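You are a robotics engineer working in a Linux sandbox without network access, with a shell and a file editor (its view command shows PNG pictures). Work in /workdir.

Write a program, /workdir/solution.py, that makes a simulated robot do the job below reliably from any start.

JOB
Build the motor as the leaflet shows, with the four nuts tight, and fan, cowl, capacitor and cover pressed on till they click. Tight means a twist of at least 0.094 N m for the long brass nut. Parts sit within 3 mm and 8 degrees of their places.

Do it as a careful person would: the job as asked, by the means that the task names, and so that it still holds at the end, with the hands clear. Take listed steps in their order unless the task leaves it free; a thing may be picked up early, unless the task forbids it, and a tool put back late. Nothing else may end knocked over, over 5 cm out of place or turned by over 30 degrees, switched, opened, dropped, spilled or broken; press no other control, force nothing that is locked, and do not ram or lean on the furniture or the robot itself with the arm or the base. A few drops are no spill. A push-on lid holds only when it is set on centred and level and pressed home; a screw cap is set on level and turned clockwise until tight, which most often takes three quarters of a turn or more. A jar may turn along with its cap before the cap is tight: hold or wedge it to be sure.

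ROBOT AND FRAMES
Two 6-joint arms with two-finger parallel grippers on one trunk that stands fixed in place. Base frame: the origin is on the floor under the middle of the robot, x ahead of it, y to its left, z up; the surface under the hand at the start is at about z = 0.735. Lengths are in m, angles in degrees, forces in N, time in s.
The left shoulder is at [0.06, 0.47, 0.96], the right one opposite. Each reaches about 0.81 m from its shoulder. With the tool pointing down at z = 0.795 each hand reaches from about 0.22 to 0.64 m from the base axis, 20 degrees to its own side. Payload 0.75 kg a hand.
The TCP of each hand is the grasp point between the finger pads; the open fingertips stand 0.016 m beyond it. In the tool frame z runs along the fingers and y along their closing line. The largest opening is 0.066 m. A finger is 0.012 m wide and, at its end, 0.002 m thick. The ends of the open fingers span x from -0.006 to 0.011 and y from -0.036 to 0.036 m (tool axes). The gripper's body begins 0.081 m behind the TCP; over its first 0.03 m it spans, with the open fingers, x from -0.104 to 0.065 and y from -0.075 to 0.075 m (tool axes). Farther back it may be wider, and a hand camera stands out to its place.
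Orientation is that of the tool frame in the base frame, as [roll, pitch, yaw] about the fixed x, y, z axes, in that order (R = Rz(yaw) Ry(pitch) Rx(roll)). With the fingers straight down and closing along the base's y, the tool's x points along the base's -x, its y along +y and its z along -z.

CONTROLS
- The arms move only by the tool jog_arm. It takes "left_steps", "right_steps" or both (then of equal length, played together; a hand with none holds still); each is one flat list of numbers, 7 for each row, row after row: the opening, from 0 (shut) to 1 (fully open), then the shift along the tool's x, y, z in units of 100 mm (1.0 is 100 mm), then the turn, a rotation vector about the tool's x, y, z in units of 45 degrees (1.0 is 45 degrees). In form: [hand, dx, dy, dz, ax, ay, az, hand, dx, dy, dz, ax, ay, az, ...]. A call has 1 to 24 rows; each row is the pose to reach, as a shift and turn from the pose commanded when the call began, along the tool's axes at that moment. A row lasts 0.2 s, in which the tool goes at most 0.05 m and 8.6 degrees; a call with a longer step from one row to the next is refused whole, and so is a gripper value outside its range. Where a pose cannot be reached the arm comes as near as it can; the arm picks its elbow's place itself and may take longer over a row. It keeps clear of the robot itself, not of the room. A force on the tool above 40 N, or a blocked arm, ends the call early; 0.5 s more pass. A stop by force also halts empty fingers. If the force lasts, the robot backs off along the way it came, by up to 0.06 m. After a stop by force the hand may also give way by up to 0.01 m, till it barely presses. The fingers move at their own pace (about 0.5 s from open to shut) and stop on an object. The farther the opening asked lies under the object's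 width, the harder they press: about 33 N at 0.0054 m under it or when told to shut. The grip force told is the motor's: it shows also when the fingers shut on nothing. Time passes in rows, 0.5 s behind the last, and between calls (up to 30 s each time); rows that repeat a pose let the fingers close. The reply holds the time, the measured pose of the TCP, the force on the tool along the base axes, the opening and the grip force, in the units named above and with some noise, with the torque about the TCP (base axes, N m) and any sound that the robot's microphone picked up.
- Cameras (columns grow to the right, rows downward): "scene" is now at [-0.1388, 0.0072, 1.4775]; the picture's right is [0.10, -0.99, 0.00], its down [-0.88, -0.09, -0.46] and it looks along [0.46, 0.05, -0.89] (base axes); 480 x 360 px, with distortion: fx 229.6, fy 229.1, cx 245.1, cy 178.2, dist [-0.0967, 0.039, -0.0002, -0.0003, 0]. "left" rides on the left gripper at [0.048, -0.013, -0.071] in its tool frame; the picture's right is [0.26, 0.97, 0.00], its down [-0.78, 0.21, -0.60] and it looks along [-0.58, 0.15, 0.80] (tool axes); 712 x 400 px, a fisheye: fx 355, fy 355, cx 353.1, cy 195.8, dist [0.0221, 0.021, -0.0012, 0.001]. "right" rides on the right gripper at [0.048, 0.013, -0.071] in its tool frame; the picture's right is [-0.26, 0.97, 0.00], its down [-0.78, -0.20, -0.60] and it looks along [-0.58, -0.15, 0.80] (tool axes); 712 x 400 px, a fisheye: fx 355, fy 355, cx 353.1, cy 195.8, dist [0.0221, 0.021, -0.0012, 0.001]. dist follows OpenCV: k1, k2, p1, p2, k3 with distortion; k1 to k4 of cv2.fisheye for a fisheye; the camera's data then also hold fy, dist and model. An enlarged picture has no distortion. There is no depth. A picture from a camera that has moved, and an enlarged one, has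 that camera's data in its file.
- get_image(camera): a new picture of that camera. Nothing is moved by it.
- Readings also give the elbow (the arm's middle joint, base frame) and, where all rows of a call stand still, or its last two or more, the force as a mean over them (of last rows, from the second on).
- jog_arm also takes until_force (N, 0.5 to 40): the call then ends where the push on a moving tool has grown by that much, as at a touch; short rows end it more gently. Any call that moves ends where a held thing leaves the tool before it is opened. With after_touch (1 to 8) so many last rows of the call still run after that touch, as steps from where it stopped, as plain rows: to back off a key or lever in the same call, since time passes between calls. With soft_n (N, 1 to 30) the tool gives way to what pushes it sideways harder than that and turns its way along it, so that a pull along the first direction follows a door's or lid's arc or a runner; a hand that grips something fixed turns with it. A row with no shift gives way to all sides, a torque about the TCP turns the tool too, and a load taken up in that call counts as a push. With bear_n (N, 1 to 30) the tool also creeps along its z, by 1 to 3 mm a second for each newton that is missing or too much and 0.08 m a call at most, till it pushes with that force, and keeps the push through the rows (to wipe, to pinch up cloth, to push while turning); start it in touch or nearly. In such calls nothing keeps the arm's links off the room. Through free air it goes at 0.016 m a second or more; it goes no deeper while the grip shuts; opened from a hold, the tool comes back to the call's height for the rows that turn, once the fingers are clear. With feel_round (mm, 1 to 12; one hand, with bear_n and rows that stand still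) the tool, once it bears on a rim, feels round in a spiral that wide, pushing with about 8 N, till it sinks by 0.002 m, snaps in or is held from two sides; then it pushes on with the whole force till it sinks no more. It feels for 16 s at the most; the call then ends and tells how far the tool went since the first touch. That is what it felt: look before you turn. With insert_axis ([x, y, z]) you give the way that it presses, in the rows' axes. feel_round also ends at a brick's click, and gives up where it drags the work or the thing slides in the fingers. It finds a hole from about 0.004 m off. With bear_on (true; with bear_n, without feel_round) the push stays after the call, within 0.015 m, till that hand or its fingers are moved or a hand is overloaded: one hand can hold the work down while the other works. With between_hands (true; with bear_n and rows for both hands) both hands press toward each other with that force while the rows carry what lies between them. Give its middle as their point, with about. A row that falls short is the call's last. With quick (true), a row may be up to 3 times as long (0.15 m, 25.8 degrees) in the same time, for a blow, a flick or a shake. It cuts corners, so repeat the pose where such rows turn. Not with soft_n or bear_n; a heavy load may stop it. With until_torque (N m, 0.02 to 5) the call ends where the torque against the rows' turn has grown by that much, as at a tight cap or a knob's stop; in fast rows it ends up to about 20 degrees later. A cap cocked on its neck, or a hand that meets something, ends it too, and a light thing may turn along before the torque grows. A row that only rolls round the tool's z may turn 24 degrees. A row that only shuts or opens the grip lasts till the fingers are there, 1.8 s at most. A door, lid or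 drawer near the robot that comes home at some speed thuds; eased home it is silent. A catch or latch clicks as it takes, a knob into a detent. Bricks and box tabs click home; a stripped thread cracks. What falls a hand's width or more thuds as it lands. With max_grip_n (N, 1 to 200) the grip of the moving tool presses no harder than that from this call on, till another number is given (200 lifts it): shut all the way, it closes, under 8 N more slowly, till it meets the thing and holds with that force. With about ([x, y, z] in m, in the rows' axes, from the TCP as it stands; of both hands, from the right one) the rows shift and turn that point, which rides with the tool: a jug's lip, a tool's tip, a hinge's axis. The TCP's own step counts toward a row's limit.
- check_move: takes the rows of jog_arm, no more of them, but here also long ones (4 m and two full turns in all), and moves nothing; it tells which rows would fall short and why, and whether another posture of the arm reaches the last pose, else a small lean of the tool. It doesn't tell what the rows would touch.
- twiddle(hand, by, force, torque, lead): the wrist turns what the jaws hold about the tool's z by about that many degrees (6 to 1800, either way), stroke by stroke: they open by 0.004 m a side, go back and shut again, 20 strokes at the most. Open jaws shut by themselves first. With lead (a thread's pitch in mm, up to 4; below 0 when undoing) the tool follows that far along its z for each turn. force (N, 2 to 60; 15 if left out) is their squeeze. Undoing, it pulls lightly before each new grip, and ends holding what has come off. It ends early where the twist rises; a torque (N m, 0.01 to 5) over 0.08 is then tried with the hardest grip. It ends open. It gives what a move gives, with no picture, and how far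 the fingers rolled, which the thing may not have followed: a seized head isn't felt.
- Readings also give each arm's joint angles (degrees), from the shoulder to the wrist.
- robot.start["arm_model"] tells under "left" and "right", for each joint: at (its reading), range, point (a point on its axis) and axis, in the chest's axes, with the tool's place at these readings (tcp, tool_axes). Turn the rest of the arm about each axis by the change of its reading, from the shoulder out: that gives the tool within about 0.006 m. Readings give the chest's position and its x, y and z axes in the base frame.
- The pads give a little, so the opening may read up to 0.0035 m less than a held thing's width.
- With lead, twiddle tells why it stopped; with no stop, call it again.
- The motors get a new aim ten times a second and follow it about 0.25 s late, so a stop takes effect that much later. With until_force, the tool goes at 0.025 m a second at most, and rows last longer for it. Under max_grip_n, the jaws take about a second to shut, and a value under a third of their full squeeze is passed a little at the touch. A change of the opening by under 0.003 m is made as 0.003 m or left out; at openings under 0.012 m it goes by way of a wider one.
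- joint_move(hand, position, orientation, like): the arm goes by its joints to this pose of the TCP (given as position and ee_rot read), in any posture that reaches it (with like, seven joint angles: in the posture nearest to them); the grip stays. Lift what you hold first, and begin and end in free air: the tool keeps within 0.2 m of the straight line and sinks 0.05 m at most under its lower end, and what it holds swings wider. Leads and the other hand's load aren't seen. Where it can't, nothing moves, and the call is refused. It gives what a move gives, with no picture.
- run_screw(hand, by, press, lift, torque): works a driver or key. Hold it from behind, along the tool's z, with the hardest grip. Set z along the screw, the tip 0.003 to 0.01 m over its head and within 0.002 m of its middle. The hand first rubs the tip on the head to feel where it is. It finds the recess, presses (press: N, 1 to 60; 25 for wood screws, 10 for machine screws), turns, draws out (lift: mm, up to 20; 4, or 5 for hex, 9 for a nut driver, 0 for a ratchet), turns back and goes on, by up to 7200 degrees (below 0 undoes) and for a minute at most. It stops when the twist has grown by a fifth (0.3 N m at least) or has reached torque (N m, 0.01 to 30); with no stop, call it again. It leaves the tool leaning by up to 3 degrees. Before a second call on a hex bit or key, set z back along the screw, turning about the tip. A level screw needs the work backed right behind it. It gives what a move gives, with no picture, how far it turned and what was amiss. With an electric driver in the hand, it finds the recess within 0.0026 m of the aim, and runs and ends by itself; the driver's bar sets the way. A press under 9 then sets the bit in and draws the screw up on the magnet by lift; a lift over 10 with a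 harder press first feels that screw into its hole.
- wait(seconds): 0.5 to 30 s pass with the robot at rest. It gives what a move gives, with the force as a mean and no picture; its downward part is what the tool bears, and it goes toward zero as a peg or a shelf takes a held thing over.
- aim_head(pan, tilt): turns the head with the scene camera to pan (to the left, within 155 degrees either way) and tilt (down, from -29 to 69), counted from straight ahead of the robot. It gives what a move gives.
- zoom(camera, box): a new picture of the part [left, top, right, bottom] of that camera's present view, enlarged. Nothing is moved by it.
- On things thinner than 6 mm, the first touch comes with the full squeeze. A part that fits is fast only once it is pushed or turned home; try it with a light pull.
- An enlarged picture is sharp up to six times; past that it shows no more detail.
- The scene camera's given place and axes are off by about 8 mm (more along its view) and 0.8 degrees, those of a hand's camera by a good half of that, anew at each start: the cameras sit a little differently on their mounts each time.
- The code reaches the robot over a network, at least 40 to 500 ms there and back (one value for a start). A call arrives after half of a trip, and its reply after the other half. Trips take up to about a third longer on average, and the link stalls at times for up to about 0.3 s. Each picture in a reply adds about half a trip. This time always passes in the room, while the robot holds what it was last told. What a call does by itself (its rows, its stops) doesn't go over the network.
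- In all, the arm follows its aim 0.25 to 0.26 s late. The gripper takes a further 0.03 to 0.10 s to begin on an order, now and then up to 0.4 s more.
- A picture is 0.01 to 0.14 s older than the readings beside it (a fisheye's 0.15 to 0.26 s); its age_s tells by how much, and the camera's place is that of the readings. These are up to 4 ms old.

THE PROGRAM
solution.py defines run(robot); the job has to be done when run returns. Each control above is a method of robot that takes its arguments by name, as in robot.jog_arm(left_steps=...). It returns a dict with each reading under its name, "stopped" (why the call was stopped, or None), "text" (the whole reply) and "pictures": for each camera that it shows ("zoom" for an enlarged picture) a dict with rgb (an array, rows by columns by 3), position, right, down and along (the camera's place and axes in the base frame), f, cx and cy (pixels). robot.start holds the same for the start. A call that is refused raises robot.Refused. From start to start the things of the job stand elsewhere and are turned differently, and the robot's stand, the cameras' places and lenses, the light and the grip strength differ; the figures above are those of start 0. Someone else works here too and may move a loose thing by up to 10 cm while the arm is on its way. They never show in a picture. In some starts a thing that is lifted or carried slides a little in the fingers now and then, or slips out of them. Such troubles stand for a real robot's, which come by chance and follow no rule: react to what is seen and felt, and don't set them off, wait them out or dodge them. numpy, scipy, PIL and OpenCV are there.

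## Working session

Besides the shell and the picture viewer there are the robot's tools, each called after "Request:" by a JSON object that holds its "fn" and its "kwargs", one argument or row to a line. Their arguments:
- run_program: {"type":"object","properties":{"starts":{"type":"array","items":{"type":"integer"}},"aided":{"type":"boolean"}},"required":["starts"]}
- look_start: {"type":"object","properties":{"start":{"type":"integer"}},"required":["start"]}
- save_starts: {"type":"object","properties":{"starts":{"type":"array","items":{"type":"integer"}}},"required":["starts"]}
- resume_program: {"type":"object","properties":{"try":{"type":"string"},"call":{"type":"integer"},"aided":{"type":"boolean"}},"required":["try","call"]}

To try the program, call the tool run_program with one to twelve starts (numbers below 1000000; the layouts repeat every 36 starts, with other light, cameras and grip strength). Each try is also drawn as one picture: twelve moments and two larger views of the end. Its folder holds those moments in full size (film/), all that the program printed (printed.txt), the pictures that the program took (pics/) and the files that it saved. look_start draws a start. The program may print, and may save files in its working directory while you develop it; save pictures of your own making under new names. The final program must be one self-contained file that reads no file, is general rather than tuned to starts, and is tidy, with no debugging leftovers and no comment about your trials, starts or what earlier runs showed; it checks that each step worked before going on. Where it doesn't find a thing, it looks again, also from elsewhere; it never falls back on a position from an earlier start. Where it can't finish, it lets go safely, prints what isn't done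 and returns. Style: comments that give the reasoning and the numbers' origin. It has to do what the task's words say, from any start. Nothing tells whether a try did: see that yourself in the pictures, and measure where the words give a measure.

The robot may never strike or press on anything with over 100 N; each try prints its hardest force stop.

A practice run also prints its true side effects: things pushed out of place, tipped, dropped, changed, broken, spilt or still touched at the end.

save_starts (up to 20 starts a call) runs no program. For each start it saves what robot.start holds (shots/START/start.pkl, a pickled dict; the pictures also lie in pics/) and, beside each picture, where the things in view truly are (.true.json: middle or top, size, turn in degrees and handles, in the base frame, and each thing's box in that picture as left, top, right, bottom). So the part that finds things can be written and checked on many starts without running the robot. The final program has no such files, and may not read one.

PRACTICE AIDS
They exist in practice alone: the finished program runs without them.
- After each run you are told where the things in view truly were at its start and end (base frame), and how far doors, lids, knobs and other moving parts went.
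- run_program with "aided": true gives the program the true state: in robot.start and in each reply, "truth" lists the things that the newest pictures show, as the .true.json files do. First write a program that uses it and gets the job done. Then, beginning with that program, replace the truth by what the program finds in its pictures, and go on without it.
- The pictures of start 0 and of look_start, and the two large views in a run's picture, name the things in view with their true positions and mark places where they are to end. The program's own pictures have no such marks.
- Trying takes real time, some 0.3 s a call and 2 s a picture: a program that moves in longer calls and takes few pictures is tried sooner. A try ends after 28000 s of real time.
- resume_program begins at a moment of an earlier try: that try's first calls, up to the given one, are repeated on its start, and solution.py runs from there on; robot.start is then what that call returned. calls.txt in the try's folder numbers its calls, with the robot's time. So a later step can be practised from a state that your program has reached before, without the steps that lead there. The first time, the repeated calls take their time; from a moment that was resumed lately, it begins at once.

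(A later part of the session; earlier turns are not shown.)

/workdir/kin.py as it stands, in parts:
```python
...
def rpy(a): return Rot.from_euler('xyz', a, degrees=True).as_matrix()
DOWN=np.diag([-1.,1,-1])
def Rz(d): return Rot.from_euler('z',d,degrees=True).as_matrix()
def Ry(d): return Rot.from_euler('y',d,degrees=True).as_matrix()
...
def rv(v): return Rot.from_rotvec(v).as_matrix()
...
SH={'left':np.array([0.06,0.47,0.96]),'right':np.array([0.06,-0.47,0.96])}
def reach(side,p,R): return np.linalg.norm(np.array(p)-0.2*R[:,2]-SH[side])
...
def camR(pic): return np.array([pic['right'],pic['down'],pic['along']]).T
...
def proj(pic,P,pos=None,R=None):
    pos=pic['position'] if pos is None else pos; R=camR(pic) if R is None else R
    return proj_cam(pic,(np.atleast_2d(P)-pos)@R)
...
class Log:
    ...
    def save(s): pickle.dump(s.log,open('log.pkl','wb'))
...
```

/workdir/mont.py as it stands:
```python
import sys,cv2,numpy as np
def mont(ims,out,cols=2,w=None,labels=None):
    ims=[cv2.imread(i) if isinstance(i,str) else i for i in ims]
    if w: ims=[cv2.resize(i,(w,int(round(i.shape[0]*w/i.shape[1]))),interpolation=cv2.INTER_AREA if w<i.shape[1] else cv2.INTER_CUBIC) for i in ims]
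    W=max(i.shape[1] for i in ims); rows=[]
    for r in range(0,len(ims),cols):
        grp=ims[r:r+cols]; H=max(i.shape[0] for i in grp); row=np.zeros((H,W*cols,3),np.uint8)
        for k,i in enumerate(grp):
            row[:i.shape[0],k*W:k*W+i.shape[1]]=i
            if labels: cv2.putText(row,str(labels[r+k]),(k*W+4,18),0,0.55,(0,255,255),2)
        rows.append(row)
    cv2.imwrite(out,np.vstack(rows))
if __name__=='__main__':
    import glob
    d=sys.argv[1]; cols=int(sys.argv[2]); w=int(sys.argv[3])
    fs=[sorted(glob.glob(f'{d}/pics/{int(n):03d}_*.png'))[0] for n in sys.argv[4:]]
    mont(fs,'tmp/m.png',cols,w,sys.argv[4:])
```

View /workdir/tmp/m.png

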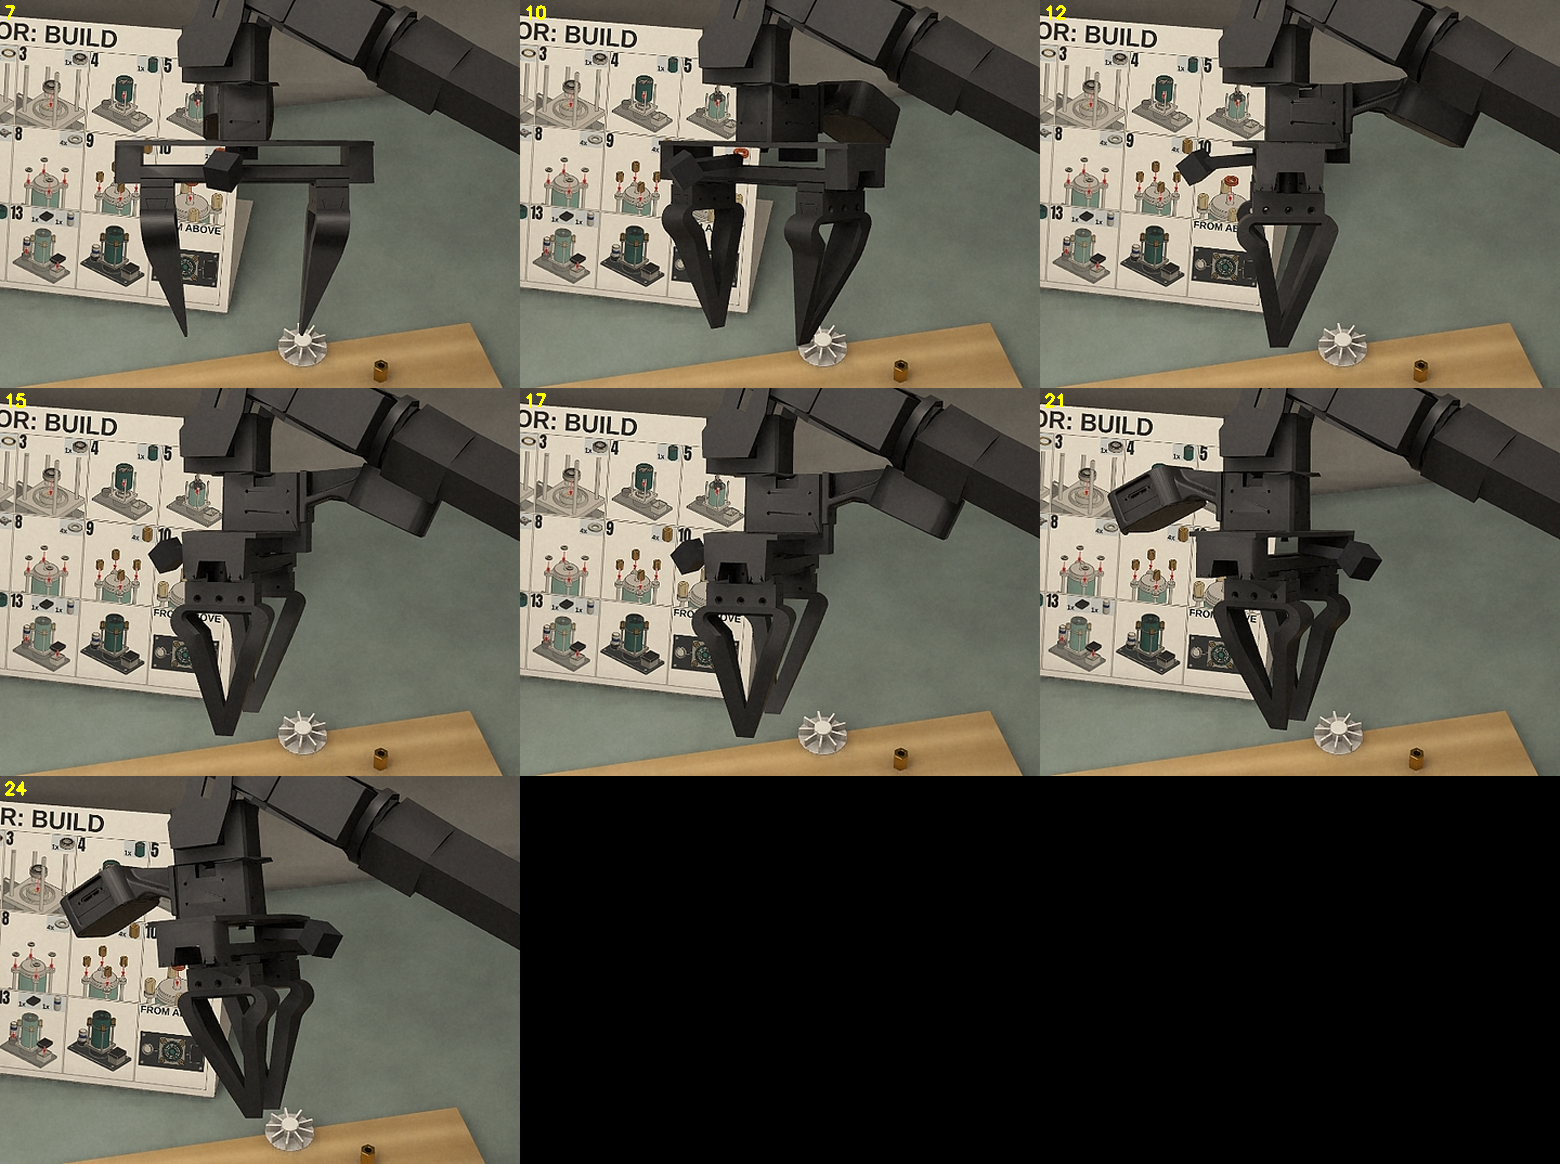

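```bash
cd /workdir
cat > ba0.py <<'EOF'
from kin import *
from scipy.optimize import least_squares
np.set_printoptions(precision=2,suppress=True,linewidth=200)
log=pickle.load(open('runs/004_start0/log.pkl','rb'))
Z=lambda i: log[i][2]['pictures']['zoom']
k=712/520
obs={
11:{'f-+':(238,15),'f--':(64,185),'f++':(396,214),'r-+':(202,190),'r++':(380,374),'r+-':(207,491),'b++':(507,100),'b+-':(160,368)},
15:{'f-+':(953-712,81),'f++':(1109-712,284),'r-+':(935-712,153),'r++':(1123-712,386),'r+-':(917-712,541),'b++':(1211-712,180),'b+-':(850-712,467)},
19:{'f--':(190,853-712),'f-+':(453,904-712),'f++':(398,1106-712),'r--':(156,1088-712),'r-+':(450,1131-712),'r++':(386,1304-712),'r+-':(152,1277-712),'b--':(37,770-712),'b-+':(594,881-712),'b++':(511,1081-712)},
27:{'f-+':(1037-712,1044-712),'f--':(847-712,1150-712),'f++':(1212-712,1170-712),'b-+':(1204-712,827-712),'b++':(1361-712,1026-712),'b--':(773-712,1112-712)},
23:{'f-+':((1139-1040)*k,(1749-1560)*k),'f++':((1323-1040)*k,(1748-1560)*k),'f--':((1152-1040)*k,(1893-1560)*k),'r-+':((1113-1040)*k,(1911-1560)*k),'r++':((1320-1040)*k,(1908-1560)*k),'r+-':((1313-1040)*k,(2036-1560)*k),'r--':((1145-1040)*k,(2042-1560)*k),'b-+':((1124-1040)*k,(1601-1560)*k),'b++':((1329-1040)*k,(1604-1560)*k)},
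6:{n:((u-700)*480/700,v*480/700) for n,(u,v) in {'f++':(1001,169),'f+-':(1107,174),'f--':(1104,262),'f-+':(990,256),'r++':(1007,91),'r+-':(1096,95),'r--':(1091,167),'r-+':(998,161),'b++':(936,188),'b-+':(920,284),'b--':(1174,296),'spring':(785,386),'w0':(1275,425),'w1':(1353,428),'stator':(800,146)}.items()}}
def pt(n,x):
    T={'spring':(0.267,0.21,0.757),'w0':(0.262,-0.1,0.757),'w1':(0.262,-0.148,0.757),'stator':(0.416,0.22,0.819)}
    if n in T: return np.array(T[n])
    sx,sy=[1 if c=='+' else -1 for c in n[1:]]
    mx,my,f,fz,r,rz,bx,by,bz=x[:9]
    d={'f':(f,f,fz),'r':(r,r,rz),'b':(bx,by,bz)}[n[0]]
    return np.array([mx+sx*d[0],my+sy*d[1],0.747+d[2]])
def res(x):
    out=[]
    for j,(i,o) in enumerate(obs.items()):
        p=Z(i); d=x[9+6*j:15+6*j]
        out+=list((proj(p,[pt(n,x) for n in o],p['position']+d[:3],rv(d[3:])@camR(p))-np.array(list(o.values()))).ravel())
        if i==6: out+=list(d[:3]/0.01)+list(d[3:]/0.015)
    return np.array(out)
x0=np.r_[0.389,0.05,0.037,0.038,0.028,0.128,0.04,0.085,0.012,np.zeros(6*len(obs))]
s=least_squares(res,x0,loss='soft_l1'); print(s.x[:9]*1000,np.sqrt(np.mean(s.fun**2)))
for j,i in enumerate(obs): d=s.x[9+6*j:15+6*j]; print(i,d[:3]*1000,np.degrees(d[3:]))
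pickle.dump({i:s.x[9+6*j:15+6*j] for j,i in enumerate(obs)},open('tmp/pose0.pkl','wb'))
EOF
python3 ba0.py
```

```text
[ 489.49   60.12   43.73  -92.04   33.35   15.46   47.84  101.16 -128.45] 1.4884628781938642
11 [ 84.68  21.31 -97.94] [ 1.39 -4.63 -3.38]
15 [ 87.47  12.98 -98.23] [ 1.22 -4.21 -2.48]
19 [  69.16    3.97 -104.93] [ 1.22 -4.2  -3.39]
27 [  70.81   30.07 -118.7 ] [ 1.24 -4.18 -4.54]
23 [101.46  29.   -98.14] [ 0.83 -4.4  -3.37]
6 [-2.43 -6.95  7.17] [-0.12  0.2  -0.42]
```

```bash
cd /workdir; sed -i 's/    return np.array(out)/    return np.r_[out,(x[8]-0.011)*1e5]/' ba0.py; python3 ba0.py
```

```text
[391.61  50.41  36.8   41.64  28.06 132.1   40.26  85.13  11.  ] 1.4820883375443294
11 [-2.48 -3.14 -6.99] [ 1.39 -4.63 -3.38]
15 [-4.31 -4.41 -7.3 ] [ 1.22 -4.21 -2.48]
19 [-7.06 -4.21 -8.61] [ 1.22 -4.2  -3.39]
27 [-3.13 -4.04 -4.72] [ 1.24 -4.18 -4.54]
23 [ 0.96 -3.87 -2.99] [ 0.83 -4.4  -3.37]
6 [-2.43 -6.95  7.17] [-0.12  0.2  -0.42]
```

```bash
cd /workdir; cat > ef.py <<'EOF'
# offline edge-fit prototype
from kin import *
from scipy.optimize import least_squares
np.set_printoptions(precision=2,suppress=True,linewidth=200)
def circle(r,z,c=(0,0),n=48):
    a=np.linspace(0,2*np.pi,n,endpoint=False)+0.03
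    return np.c_[c[0]+r*np.cos(a),c[1]+r*np.sin(a),np.full(n,z)], np.c_[-np.sin(a),np.cos(a),np.zeros(n)]
def seg(a,b,n=12,trim=0.08):
    a=np.array(a,float);b=np.array(b,float); t=np.linspace(trim,1-trim,n)[:,None]
    return a+(b-a)*t, np.tile((b-a)/np.linalg.norm(b-a),(n,1))
def sides(r,z0,z1,c,eye,n=10):
    d=eye[:2]-c; L=np.linalg.norm(d); ph=np.arctan2(d[1],d[0]); a=np.arccos(min(1,r/L))
    o=[seg([c[0]+r*np.cos(ph+s*a),c[1]+r*np.sin(ph+s*a),z0],[c[0]+r*np.cos(ph+s*a),c[1]+r*np.sin(ph+s*a),z1],n) for s in (-1,1)]
    return np.vstack([x[0] for x in o]),np.vstack([x[1] for x in o])
def rect(hx,hy,z,c=(0,0),n=12):
    C=[(c[0]+sx*hx,c[1]+sy*hy,z) for sx,sy in((1,1),(-1,1),(-1,-1),(1,-1))]
    o=[seg(C[i],C[(i+1)%4],n) for i in range(4)]
    return np.vstack([x[0] for x in o]),np.vstack([x[1] for x in o])
def hidden(P,eye,tubes,boxes,e=0.0004):
    D=eye-P; h=np.zeros(len(P),bool); D=np.where(np.abs(D)<1e-9,1e-9,D)
    A=D[:,0]**2+D[:,1]**2
    def cyl(cx,cy,r):
        ox=P[:,0]-cx; oy=P[:,1]-cy; B=(ox*D[:,0]+oy*D[:,1])/A; q=B*B-(ox*ox+oy*oy-r*r)/A
        s=np.sqrt(np.maximum(q,0)); return -B-s,-B+s
    for cx,cy,ri,ro,z0,z1 in tubes:
        t0=(z0+e-P[:,2])/D[:,2]; t1=(z1-e-P[:,2])/D[:,2]
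        a,b=cyl(cx,cy,ro-e); a=np.maximum(np.maximum(a,np.minimum(t0,t1)),0); b=np.minimum(np.minimum(b,np.maximum(t0,t1)),1)
        hit=a<b
        if ri>0: c,d=cyl(cx,cy,ri+e); hit&=~((c<=a)&(b<=d))
        h|=hit
    for lo,hi in boxes:
        t0=(np.array(lo)+e-P)/D; t1=(np.array(hi)-e-P)/D
        h|=np.maximum(np.minimum(t0,t1).max(1),0)<np.minimum(np.maximum(t0,t1).min(1),1)
    return h
def prep(pic,s=1.0):
    if 'sm' not in pic: pic['sm']=cv2.GaussianBlur(np.sqrt(pic['rgb'].astype(np.float32)+4),(0,0),s)
    return pic['sm']
def search(pic,uv,nrm,w):
    im=prep(pic); t=np.arange(-w-1,w+1.01,0.5,dtype=np.float32)
    tang=np.c_[-nrm[:,1],nrm[:,0]]; prof=0
    for o in(-1.5,0,1.5):
        q=(uv+o*tang)[:,None,:]+t[None,:,None]*nrm[:,None,:]
        prof=prof+cv2.remap(im,q[...,0].astype(np.float32),q[...,1].astype(np.float32),cv2.INTER_LINEAR,borderMode=cv2.BORDER_REPLICATE)/3
    g=np.linalg.norm(prof[:,2:]-prof[:,:-2],axis=2); t=t[1:-1]
    pk=(g[:,1:-1]>=g[:,:-2])&(g[:,1:-1]>g[:,2:]); sc=np.where(pk,g[:,1:-1]*np.exp(-0.5*(t[1:-1]/(0.6*w))**2),0)
    j=sc.argmax(1)+1; i=np.arange(len(uv)); a,b,c=g[i,j-1],g[i,j],g[i,j+1]
    d=t[j]+0.5*np.clip(0.5*(a-c)/np.minimum(a-2*b+c,-1e-6),-1,1)
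    return d,np.where(sc.max(1)>0,b,0)
def pn(pic,P,T,pos,R):
    uv=proj(pic,P,pos,R); t=proj(pic,P+1e-4*T,pos,R)-uv; t/=np.linalg.norm(t,axis=1)[:,None]+1e-12
    return uv,np.c_[t[:,1],-t[:,0]]
def inside(pic,uv,m=4):
    H,W=pic['rgb'].shape[:2]; return (uv[:,0]>m)&(uv[:,0]<W-1-m)&(uv[:,1]>m)&(uv[:,1]<H-1-m)
def draw(pic,uv,col=(0,255,0),im=None,s=1):
    im=cv2.resize(pic['rgb'][:,:,::-1],None,fx=s,fy=s,interpolation=cv2.INTER_CUBIC) if im is None else im
    for u,v in uv:
        if abs(u)<1e4 and abs(v)<1e4: cv2.circle(im,(int(round(((u+.5)*s-.5)*16)),int(round(((v+.5)*s-.5)*16))),16,col,-1,cv2.LINE_AA,4)
    return im
EOF
cat > ba1.py <<'EOF'
from ef import *
from mont import mont
log=pickle.load(open('runs/004_start0/log.pkl','rb')); p0=pickle.load(open('tmp/pose0.pkl','rb'))
Z=lambda i: log[i][2]['pictures']['zoom']
M=np.array([0.392,0.05,0.747])
ids=[11,15,19,23,27,95]
D=dict(px=50,py=95,pz=9,pz0=0,f=36.8,fz=41.6,fz0=36,rr=3,rz=132,so=26,si=23.5,sz=46,bo=16,bi=13.4,bz=52,ho=6,hz=42,cy=69,co=15.5,ci=12.5,cz=24,ty=-69,tx=25,tw=18,tz=32,tt=3)
keys=list(D)
def model(d,eye):
    d={k:v/1000 for k,v in d.items()}; g=type('o',(),d); E={}
    E['plate']=rect(g.px,g.py,g.pz,n=25); E['plate0']=rect(g.px,g.py,g.pz0,n=25); E['fl']=rect(g.f,g.f,g.fz,n=20); E['fl0']=rect(g.f,g.f,g.fz0,n=20)
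    tubes=[(0,0,g.si,g.so,g.fz0,g.sz),(0,0,g.bi,g.bo,g.fz0,g.bz),(0,g.cy,g.ci,g.co,g.pz,g.cz),(0,0,0,0.028,0,g.fz0)]
    for sx in(-1,1):
        for sy in(-1,1):
            c=np.array([sx,sy])*0.028; E[f'rod{sx}{sy}']=sides(g.rr,g.fz+0.002,g.rz-0.002,c,eye,20); tubes.append((*c,0,g.rr,g.fz,g.rz))
            E[f'tip{sx}{sy}']=circle(d.get('tr',0.002),g.rz,c,12)
    for n,r,z in(('so',g.so,g.sz),('si',g.si,g.sz),('bo',g.bo,g.bz),('bi',g.bi,g.bz),('ho',g.ho,g.hz)): E[n]=circle(r,z)
    E['co']=circle(g.co,g.cz,(0,g.cy)); E['ci']=circle(g.ci,g.cz,(0,g.cy)); E['cs']=sides(g.co,g.pz,g.cz,np.array([0,g.cy]),eye)
    E['to']=rect(g.tx,g.tw,g.tz,(0,g.ty)); E['ti']=rect(g.tx-g.tt,g.tw-g.tt,g.tz,(0,g.ty))
    boxes=[((-g.px,-g.py,0),(g.px,g.py,g.pz)),((-g.f,-g.f,g.fz0),(g.f,g.f,g.fz)),((-g.tx,g.ty-g.tw,0),(g.tx,g.ty+g.tw,g.tz))]
    P=np.vstack([e[0] for e in E.values()]);T=np.vstack([e[1] for e in E.values()]); names=np.concatenate([[n]*len(e[0]) for n,e in E.items()])
    return P,T,names,tubes,boxes
p0[95]=np.zeros(6)
poses={i:p0[i].copy() for i in ids}
def cam(i,d): p=Z(i); return p['position']+d[:3]-M,rv(d[3:])@camR(p)
k=712/520; o={(-.04,-.085,.011):(635-520,1727-1560),(-.0368,-.0368,.0416):(835-520,1727-1560),(.0368,-.0368,.0416):(884-520,1999-1560),(-.028,-.028,.132):(990-520,2072-1560),(-.028,-.028,.0416):(878-520,1767-1560),(-.05,-.095,.009):(590-520,1690-1560)}
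poses[95]=least_squares(lambda d:(proj(Z(95),list(o),*cam(95,d))-np.array(list(o.values()))*k).ravel(),np.zeros(6)).x
D['tr']=2; keys=list(D)
for it,w in enumerate([8,8,6,5,4,3,3,2.5]):
    data={}
    for i in ids:
        pos,R=cam(i,poses[i]); P,T,names,tubes,boxes=model(D,pos); uv,n=pn(Z(i),P,T,pos,R)
        ok=inside(Z(i),uv)&~hidden(P,pos,tubes,boxes); d,s=search(Z(i),uv,n,w); ok&=s>0.15
        data[i]=(ok,(uv+d[:,None]*n)[ok],n[ok],np.minimum(s[ok],0.8),names[ok])
    def res(x):
        d=dict(zip(keys,x[:len(keys)])); out=[]
        for j,i in enumerate(ids):
            pos,R=cam(i,x[len(keys)+6*j:][:6]/1000); P=model(d,pos)[0]; ok,q,n,s,_=data[i]
            out.append(((proj(Z(i),P[ok],pos,R)-q)*n).sum(1)*s)
        return np.r_[np.concatenate(out),d['pz0']*30,(x[:len(keys)]-[D[k] for k in keys])*0.02]
    s=least_squares(res,np.r_[[D[k] for k in keys],np.concatenate([poses[i]*1000 for i in ids])],loss='cauchy',f_scale=w/8,max_nfev=8)
    D=dict(zip(keys,s.x)); poses={i:s.x[len(keys)+6*j:][:6]/1000 for j,i in enumerate(ids)}
    print(it,np.median(np.abs(s.fun)))
print({k:round(float(v),2) for k,v in D.items()})
ims=[]
for i in ids:
    pos,R=cam(i,poses[i]); P,T,names,tubes,boxes=model(D,pos); print(i,poses[i][:3]*1000,np.degrees(poses[i][3:]))
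    ims.append(draw(Z(i),proj(Z(i),P[~hidden(P,pos,tubes,boxes)],pos,R)))
mont([ims[k] for k in (1,2,4,5)],'tmp/m.png',2)
pickle.dump((D,poses),open('tmp/ba1.pkl','wb'))
EOF
time python3 ba1.py
```

```text
0 0.5093698642138671
1 0.3771472349376265
2 0.2731925119294857
3 0.23919955825616362
4 0.21396621992584458
5 0.19329920185935676
6 0.192169698732394
7 0.18403672582977731
{'px': 50.18, 'py': 95.02, 'pz': 3.8, 'pz0': 0.0, 'f': 36.94, 'fz': 39.28, 'fz0': 31.79, 'rr': 2.9, 'rz': 129.58, 'so': 25.39, 'si': 23.58, 'sz': 44.39, 'bo': 16.36, 'bi': 13.08, 'bz': 49.04, 'ho': 6.52, 'hz': 39.42, 'cy': 71.3, 'co': 13.99, 'ci': 14.01, 'cz': 22.87, 'ty': -69.72, 'tx': 24.66, 'tw': 18.63, 'tz': 31.27, 'tt': 2.3, 'tr': 2.01}
11 [-1.74 -3.54 -9.51] [ 1.42 -4.51 -3.28]
15 [ -4.22  -4.49 -10.26] [ 1.18 -4.31 -2.54]
19 [ -6.39  -4.24 -11.82] [ 1.19 -4.24 -3.42]
23 [ 1.27 -5.94 -5.68] [ 1.2  -4.44 -3.48]
27 [-1.93 -3.62 -8.91] [ 0.83 -4.32 -4.71]
95 [ 0.47 -1.11 -6.01] [1.23 0.54 2.05]
real	0m26.818s
user	0m32.124s
sys	0m0.170s
```

View /workdir/tmp/m.png

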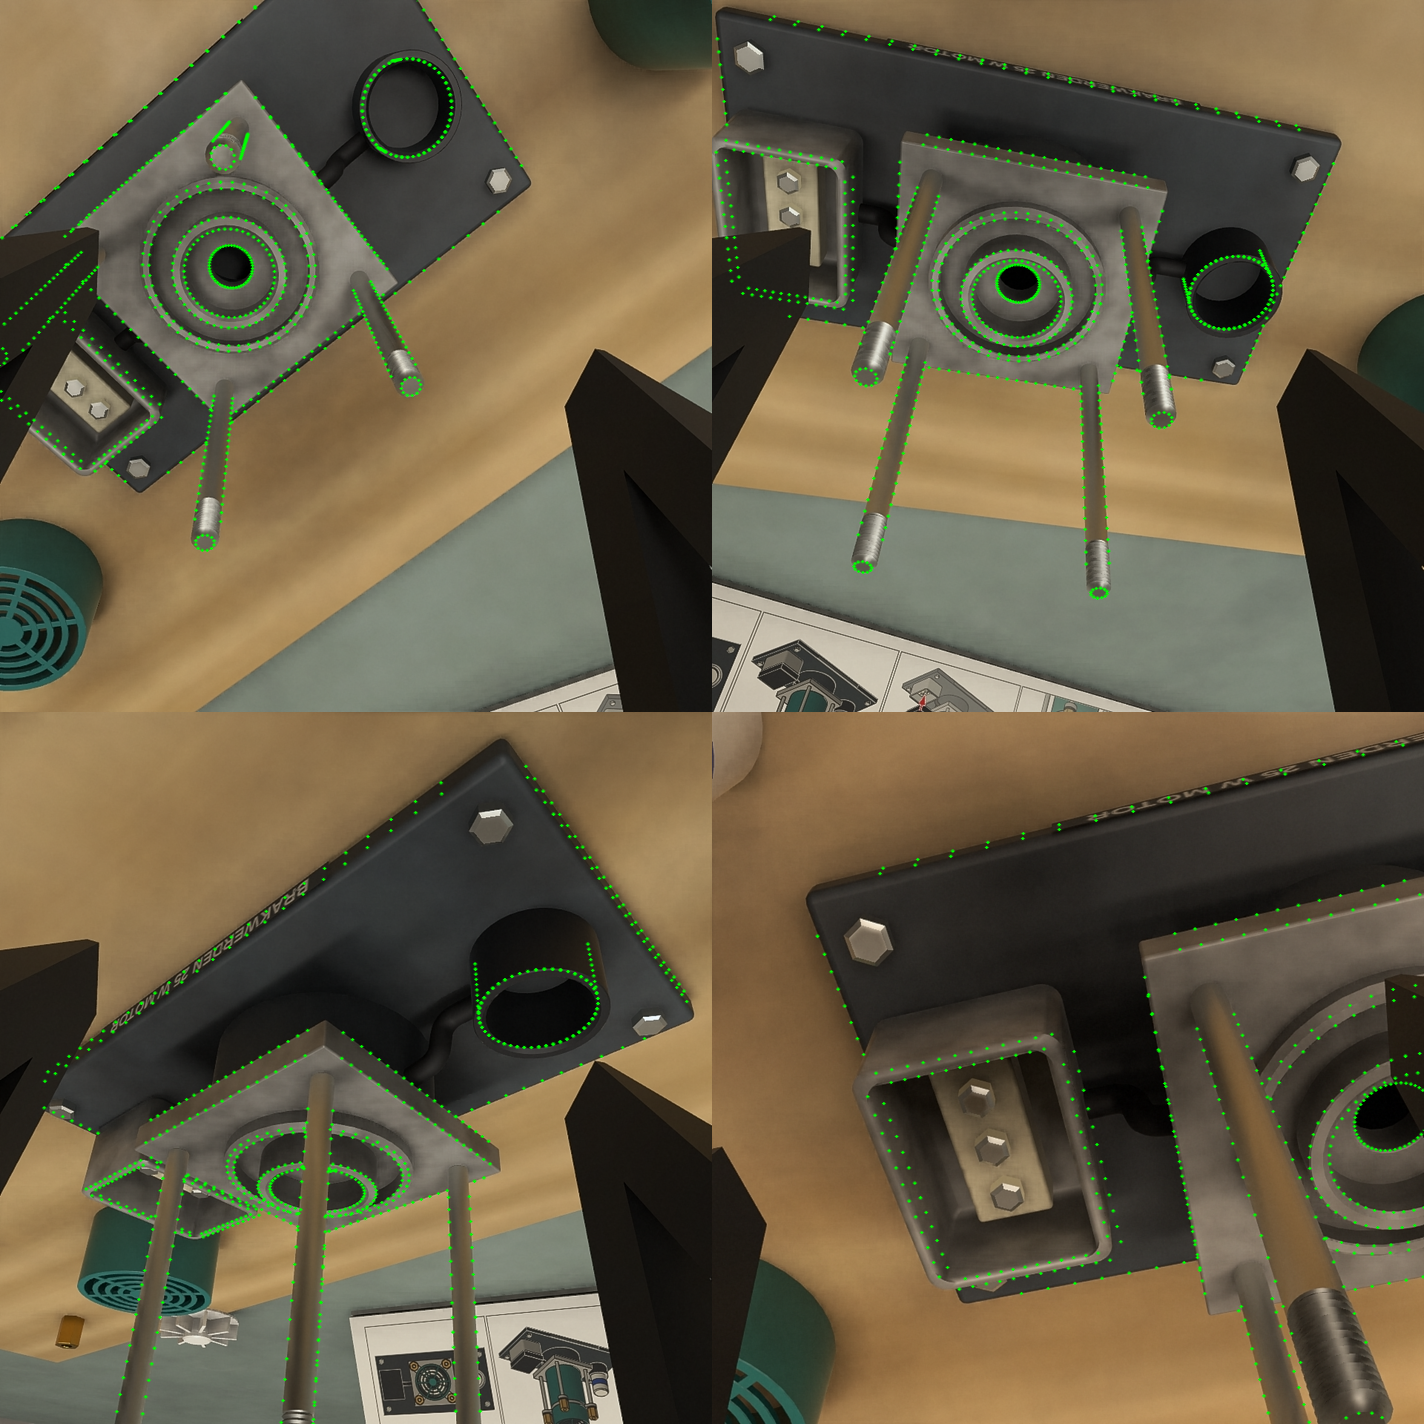

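```bash
cd /workdir; cat >> kin.py <<'EOF'
L1,L2,L3,GAM=np.hypot(0.3,0.05955),0.3,0.1997,np.arctan2(0.05955,0.3)
def rz(a): c,s=np.cos(a),np.sin(a); return np.array([[c,-s,0],[s,c,0],[0,0,1]])
def ry(a): c,s=np.cos(a),np.sin(a); return np.array([[c,0,s],[0,1,0],[-s,0,c]])
def FK(side,a):
    b=a[1]+a[2]; W=SH[side]+rz(a[0])@[L1*np.sin(a[1]+GAM)+L2*np.sin(b),0,L1*np.cos(a[1]+GAM)+L2*np.cos(b)]
    R=rz(a[0])@ry(b)@rz(a[3])@ry(a[4])@rz(a[5]); return W+L3*R[:,2],R
def IK(side,p,R):
    w=np.array(p)-L3*R[:,2]-SH[side]; d=np.linalg.norm(w); c=(d*d-L1*L1-L2*L2)/(2*L1*L2)
    if abs(c)>1: return None
    e=np.arccos(c); a0=np.arctan2(w[1],w[0]); al=np.arctan2(np.hypot(w[0],w[1]),w[2])-np.arctan2(L2*np.sin(e),L1+L2*c)
    M=(rz(a0)@ry(al+e)).T@R
    return np.array([a0,al-GAM,e+GAM,np.arctan2(M[1,2],M[0,2]),np.arccos(np.clip(M[2,2],-1,1)),np.arctan2(M[2,1],-M[2,0])])
def joints(side,rep):
    m=1 if side=='right' else -1
    return np.radians(np.array(rep[side+'_joint angles'])[[0,1,3,4,5,6]]*[m,1,1,m,1,m])
EOF
cat > an4.py <<'EOF'
from kin import *
import sys
np.set_printoptions(precision=2,suppress=True,linewidth=200)
err=[]
for d in sys.argv[1:]:
  log=pickle.load(open(d+'/log.pkl','rb')); st=log[0][2]
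  cmd={s:(np.array(st[s+'_position']),rpy(st[s+'_ee_rot'])) for s in ('left','right')}; prev={s:joints(s,st) for s in cmd}
  for i,(n,k,r) in enumerate(log):
    if n=='jog_arm':
        s='left' if 'left_steps' in k else 'right'
        row=np.array(k[s+'_steps'][-7:]); p,R=cmd[s]; cmd[s]=(p+R@row[1:4]/10,R@rv(np.radians(row[4:]*45)))
        a=joints(s,r); p,R=FK(s,a); err.append(R.T@(p-r[s+'_position'])*1000)
        c=IK(s,*cmd[s]); am=IK(s,r[s+'_position'],rpy(r[s+'_ee_rot']))
        if i%2==0 or '005' in d: print(i,s[0],np.degrees(a).round(0),'e',np.degrees(am-c),'moved',np.degrees(am-prev[s]).round(1))
        prev[s]=am
print(np.mean(err,0),np.std(err,0))
EOF
python3 an4.py runs/004_start0 | head -24;python3 an4.py runs/005_start8 | sed -n '1p;8,10p;16,17p;22,42p;48,60p'
```

```text
2 r [ 12. -21. 113.   0.  88.  12.] e [ 0.31  0.51 -0.3   0.38  0.12  0.4 ] moved [-38.3 -30.7  41.    0.3 -10.9 -37.9]
8 l [-49.  27.  73.  -0.  81.   1.] e [ 0.19 -0.81  1.33 -0.3  -0.32 -0.36] moved [-44.5  49.  -41.6   0.6  -7.4   4.9]
12 l [-49.  48.  40.  -0. 108.   0.] e [ 0.39 -0.58  0.98 -0.16 -0.5   0.14] moved [ -0.4  20.4 -32.9   0.2  27.2  -0.1]
16 l [-56.  30.  73.  -0.  78. -56.] e [ 0.14  1.03 -0.36 -0.06 -0.03  0.36] moved [ -7.1 -17.4  33.2   0.  -30.  -56.6]
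20 l [-44.  29.  74.  -0.  77.  56.] e [-0.3   0.83 -0.07 -0.15 -0.01 -0.26] moved [ 12.   -0.8   1.3  -0.1  -0.4 111.8]
24 l [-52.  15. 118.   1.  29.  -2.] e [ 0.27  1.03 -0.67 -0.65  0.13  0.82] moved [ -7.4 -14.7  43.4   1.  -49.  -58.1]
28 l [-52.  14.  93.  -0.  73. -51.] e [-0.05 -0.79  0.83 -0.13 -0.2   0.48] moved [  0.   -0.9 -24.6  -1.   44.8 -48.8]
30 l [-54.  13. 126.  -0.  41. -54.] e [-0.32 -0.47 -0.62 -0.18  0.06 -0.48] moved [ -0.9  15.5  11.   -0.  -27.5  -1. ]
34 l [-54.  -2. 116.  -0.  67. -54.] e [-0.1   0.65  0.5  -0.04 -0.52 -0.48] moved [  0.2 -15.2 -10.    0.1  26.9  -0. ]
36 l [-42.   4. 140.  -1.  36. -42.] e [-0.12 -0.72 -0.51 -0.7   0.19  0.35] moved [ -0.2  18.8  12.2  -0.4 -31.5   0.4]
40 l [-42. -15. 129.  -0.  67. -42.] e [ 0.32  0.11  0.96 -0.36 -0.7   0.26] moved [  0.4 -18.8 -11.    0.3  31.3  -0.1]
42 l [-19.  18.  96.  -1.  65. -19.] e [ 0.11 -0.39 -0.23 -0.82  0.04  0.16] moved [-0.   3.4  3.8 -0.1 -7.9  0.1]
46 l [-19.  16.  92.  -1.  74. -19.] e [ 0.17  1.04  0.55 -0.85 -0.18  0.12] moved [ 0.1 -1.9 -4.4 -0.   8.3 -0. ]
48 l [-68.  20. 106.   0.  53. -68.] e [-0.15 -0.35 -0.6   0.13  0.15 -0.03] moved [ -0.2   9.9   7.7   0.  -18.4  -0.1]
52 l [-68.  11.  98.   0.  72. -68.] e [ 0.01  0.59  0.68  0.3  -0.31 -0.19] moved [ 0.2 -8.6 -8.   0.2 18.4 -0.2]
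54 l [-37.  19. 101.  -0.  60. -37.] e [-0.09 -0.88 -0.17 -0.45  0.26 -0.06] moved [ -0.1   5.8   6.7  -0.1 -13.2   0.3]
58 l [-37.  12.  88.  -0.  82. -37.] e [ 0.09  0.56  0.89 -0.43 -0.39 -0.04] moved [  0.2  -6.7 -13.3   0.   21.9   0. ]
60 r [ 12. -16. 132.   1.  64.  12.] e [ 0.07 -0.37 -0.41  0.72  0.44 -0.05] moved [ -0.2   5.2  18.5   0.3 -24.4  -0.4]
62 r [ 60.  21. 115.   0.  44.  60.] e [-0.09 -0.33 -0.45 -0.01  0.2  -0.19] moved [  0.   14.3   7.3  -0.1 -22.2   0.1]
66 r [ 60.   8. 107.   0.  66.  60.] e [-0.07  1.12  0.14 -0.02 -0.23 -0.16] moved [  0.  -12.8  -8.   -0.   22.4   0. ]
68 r [ 41.  26. 104.   0.  50.  41.] e [-0.   -0.19 -0.73  0.33  0.3  -0.02] moved [ -0.   11.6   7.3   0.1 -19.6  -0.1]
72 r [41. 15. 98.  0. 69. 41.] e [-0.04  0.77  0.78  0.37 -0.39 -0.18] moved [ -0.  -10.5  -6.7   0.   19.   -0.2]
74 r [30. 46. 67.  0. 68. 30.] e [ 0.09  0.37 -1.65  0.47  1.03  0.11] moved [ -0.    7.8   8.    0.1 -16.5  -0.2]
78 r [30. 40. 58.  0. 84. 30.] e [ 0.11  1.81 -0.11  0.46  0.11  0.05] moved [ 0.  -5.8 -8.9 -0.  16.8 -0.1]
1 r [  4. -22. 115.   1.  88.   4.] e [-0.22  0.    0.23  0.69 -0.39 -0.25] moved [-47.7 -40.7  37.8   0.6   1.4 -47.5]
10 l [-52.  40.  52.   2.  74.  -7.] e [-0.46 -0.16  0.06  0.19  0.22 -0.39] moved [ 0. -0.  0. -0. -0.  0.]
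11 l [-52.  40.  52.   2.  74.  -7.] e [-0.47 -0.01 -0.17  0.19  0.3  -0.41] moved [ 0.2  0.1 -0.1 -0.1  0.   0.2]
12 l [-52.  40.  52.   2.  74.  -7.] e [-0.47  0.1  -0.4   0.19  0.41 -0.4 ] moved [ 0.2  0.1 -0.1 -0.1  0.1  0.2]
19 l [-51.  40.  52.   2.  74.  -6.] e [ 0.21  0.07 -0.23  0.05  0.37  0.1 ] moved [-0.   0.1 -0.1  0.   0.2 -0.1]
20 l [-51.  40.  52.   2.  74.  -7.] e [ 0.32  0.01 -0.19  0.07  0.39  0.01] moved [-0.1  0.  -0.1  0.1  0.1 -0.3]
26 l [-52.  40.  50.   2.  74.  -7.] e [ 0.24 -0.12 -0.13  0.08  0.36  0.03] moved [-0.   0.3 -0.6 -0.   0.3  0. ]
27 l [-52.  41.  50.   2.  74.  -7.] e [ 0.22 -0.09 -0.14  0.08  0.34  0.  ] moved [-0.   0.3 -0.5  0.   0.2 -0. ]
28 l [-52.  41.  49.   2.  75.  -7.] e [ 0.2  -0.07 -0.15  0.09  0.32 -0.02] moved [-0.   0.3 -0.5  0.   0.2 -0. ]
29 l [-52.  42.  48.   2.  75.  -7.] e [ 0.16 -0.19  0.21  0.1   0.09 -0.06] moved [-0.   0.5 -0.7  0.   0.3 -0. ]
30 l [-52.  42.  47.   2.  76.  -7.] e [ 0.14 -0.24  0.15  0.1   0.2  -0.08] moved [ 0.   0.6 -1.2 -0.   0.6  0. ]
31 l [-52.  44.  45.   2.  77.  -7.] e [ 0.09 -0.14  0.07  0.12  0.19 -0.13] moved [-0.   1.4 -2.5 -0.   1.1  0. ]
33 l [-52.  44.  45.   2.  77.  -7.] e [ 0.09  0.22 -0.61  0.11  0.5  -0.12] moved [-0.   0.  -0.1  0.   0.  -0. ]
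34 l [-52.  44.  45.   2.  76.  -7.] e [ 0.11  0.55 -0.75  0.1   0.41 -0.11] moved [ 0.   0.   0.5 -0.  -0.4 -0. ]
35 l [-52.  44.  46.   2.  76.  -7.] e [ 0.1   0.86 -1.    0.09  0.45 -0.12] moved [-0.  -0.   0.3 -0.  -0.2 -0. ]
36 l [-52.  44.  47.   2.  76.  -7.] e [ 0.11  1.19 -0.48  0.11  0.31 -0.13] moved [ 0.   0.   1.1  0.  -0.4 -0. ]
37 l [-52.  44.  47.   2.  76.  -7.] e [ 0.17  1.7  -1.1   0.04  0.62  0.04] moved [ 0.  -0.1  0.5 -0.1 -0.2  0.1]
38 l [-52.  43.  48.   2.  75.  -7.] e [ 0.18  1.71 -1.18  0.04  0.69  0.05] moved [-0.  -0.6  1.   0.  -0.4 -0. ]
39 l [-52.  42.  51.   2.  74.  -7.] e [ 0.22  1.69 -1.03  0.04  0.46  0.08] moved [-0.  -1.2  2.3  0.  -1.2 -0.1]
41 l [-52.  42.  51.   2.  74.  -7.] e [ 0.21  1.6  -0.97  0.04  0.48  0.08] moved [-0.  -0.1  0.1  0.   0.  -0. ]
42 l [-52.  42.  51.   2.  74.  -7.] e [ 0.23  1.51 -0.84  0.04  0.44  0.09] moved [ 0.  -0.1  0.1 -0.  -0.   0. ]
43 l [-52.  42.  51.   2.  74.  -7.] e [ 0.22  1.49 -0.7   0.04  0.32  0.08] moved [-0.  -0.  -0.   0.   0.1 -0. ]
44 l [-52.  42.  51.   2.  74.  -7.] e [ 0.22  1.45 -0.45  0.03  0.21  0.08] moved [ 0.  -0.   0.1 -0.   0.1  0. ]
45 l [-52.  42.  51.   2.  74.  -7.] e [ 0.18  1.44 -0.29  0.12  0.27  0.01] moved [-0.  -0.  -0.   0.1  0.2 -0.1]
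46 l [-52.  41.  51.   2.  74.  -7.] e [ 0.18  1.38 -0.01  0.11  0.16  0.  ] moved [-0.  -0.1  0.1 -0.   0.1  0. ]
47 l [-52.  41.  51.   2.  75.  -7.] e [ 0.16  1.37  0.23  0.09  0.12 -0.01] moved [-0.  -0.  -0.1 -0.   0.3 -0. ]
48 l [-52.  41.  50.   2.  75.  -7.] e [0.17 1.32 0.13 0.09 0.27 0.  ] moved [ 0.  -0.1 -0.5 -0.   0.5  0. ]
55 l [-52.  41.  50.   2.  75.  -7.] e [ 0.14  1.27 -0.76  0.07  0.5   0.01] moved [-0.   0.   0.1  0.  -0.4 -0. ]
56 l [-52.  41.  50.   2.  75.  -7.] e [ 0.16  1.23 -0.92  0.09  0.51  0.02] moved [ 0.  -0.   0.2  0.  -0.4  0. ]
57 l [-52.  41.  51.   2.  74.  -7.] e [ 0.13  1.15 -0.61  0.06  0.38  0.09] moved [-0.  -0.1  1.  -0.  -0.9  0. ]
[0.05 0.05 0.  ] [0.25 0.29 0.32]
```

```bash
cd /workdir; cat >> kin.py <<'EOF'
def toolR(yaw,lean,roll=0): return Rz(yaw)@Ry(-lean)@DOWN@Rz(roll)
class JArm:
    def __init__(s,robot,side):
        s.r=robot; s.side=side; s.g=1.0; s.a=None
    def sync(s,p,R):
        s.r.joint_move(hand=s.side,position=[float(x) for x in p],orientation=[float(x) for x in Rot.from_matrix(R).as_euler('xyz',degrees=True)])
        s.a=IK(s.side,p,R); s.r.last['cmd']=(s.side,s.a.copy())
    def rows(s,path,g):
        p0,R0=FK(s.side,s.a); out=[]
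        for a in path:
            p,R=FK(s.side,a); out+=[g,*(R0.T@(p-p0)*10),*(Rot.from_matrix(R0.T@R).as_rotvec(degrees=True)/45)]
        return [float(x) for x in out]
    def go(s,a,g=None,hold=0,n=None,**k):
        s.g=s.g if g is None else g
        for m in range(n or 1,200):
            path=[s.a+(a-s.a)*i/m for i in range(m+1)]; P=[FK(s.side,x) for x in path]
            if all(np.linalg.norm(A[0]-B[0])<0.045 and Rot.from_matrix(A[1].T@B[1]).magnitude()<np.radians(8.2) for A,B in zip(P,P[1:])): break
        path=path[1:]+[a]*hold
        while path:
            part,path=path[:20],path[20:]
            rep=s.r.jog_arm(**{s.side+'_steps':s.rows(part,s.g)},**k); s.a=part[-1].copy(); rep['cmd']=(s.side,s.a.copy())
            if 'out of reach' in rep['text'] or rep['stopped']: print('!!',rep['stopped'],[l for l in rep['text'].split('\n') if 'reach' in l or 'short' in l])
        return rep
    def to(s,p,R,**k):
        a=IK(s.side,p,R)
        if a is None or a[2]<np.radians(24) or np.abs(a[[3,5]]).max()>np.radians(172): return None
        return s.go(a,**k)
EOF
cat kin.py > solution.py; cat >> solution.py <<'EOF'
def run(robot):
    t0=time.time(); robot=Log(robot); rng=np.random.default_rng(1)
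    A={s:JArm(robot,s) for s in SH}
    M=np.array(robot.start['truth'][0]['centre'])+[0.125,-0.16,-0.009]
    home={'left':[0.33,0.45,1.05],'right':[0.33,-0.45,1.05]}
    for s in A: A[s].sync(home[s],DOWN)
    mode={0.392:0,0.442:1,0.492:2,0.542:3}[round(M[0],3)]
    if mode==0:
        for a5 in (60,75,90,100,110):
            for a6 in (100,120,140,170):
                arm=A['right']; a=np.radians([10,0,90,0,a5,a6]); path=[arm.a+(a-arm.a)*i/6 for i in range(1,7)]
                print(a5,a6,robot.check_move(right_steps=arm.rows(path,1))['text'][:200].replace('\n',' | '))
    for s in ('left','right') if mode%2==0 else ('right',):
        arm=A[s]; d=M-SH[s]; az=np.degrees(np.arctan2(d[1],d[0])); m=1 if s=='right' else -1
        views=[(0,0,0,0.05),(0,20,0,0.03),(0,40,0,0.10),(-45,25,0,0.04),(45,25,0,0.04),(25,30,180,0.0),(25,50,180,0.0),(55,40,180,0.0)]
        nf=0
        for dy,lean,roll,back in views:
            R=toolR(az+m*dy,lean,roll); h=R[:,2]*[1,1,0]; 
            p=M+[0,0,0.21 if lean<35 or roll else 0.16]-back*np.array([np.cos(np.radians(az+m*dy)),np.sin(np.radians(az+m*dy)),0])*(1 if lean else 0)
            u=d*[1,1,0]/np.hypot(d[0],d[1]); k=0
            while reach(s,p,R)>0.585 and k<6: p=p-0.01*u; k+=1
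            if arm.to(p,R,hold=2) is None: print('skip',s,dy,lean,roll); continue
            robot.get_image(camera=s); robot.zoom(camera=s,box=[170,0,540,370])
            if mode%2 and nf<2 or (mode==0 and nf==0):
                nf+=1; a0=arm.a.copy()
                for sg in ([1,1,1,1,1,1],[-1,-1,-1,-1,-1,-1],[1,-1,1,-1,-1,1],[-1,1,-1,1,1,-1]):
                    sg=np.array(sg); arm.go(a0-sg*np.radians(2.5)); arm.go(a0,n=3)
                    for w in (0.5,1.5): robot.wait(seconds=w)['cmd']=(s,a0)
                    robot.get_image(camera=s)
        arm.to(home[s],DOWN)
        for g in (1,0.7,0.4,0.2):
            arm.go(arm.a,g=g,hold=2); robot.zoom(camera=s,box=[180,40,530,390])
        arm.go(arm.a,g=1)
    robot.save()
    print('real',t0%10000,time.time()-t0, 'sim',robot.last['time_s'])
EOF
```

```text
(no output)
```

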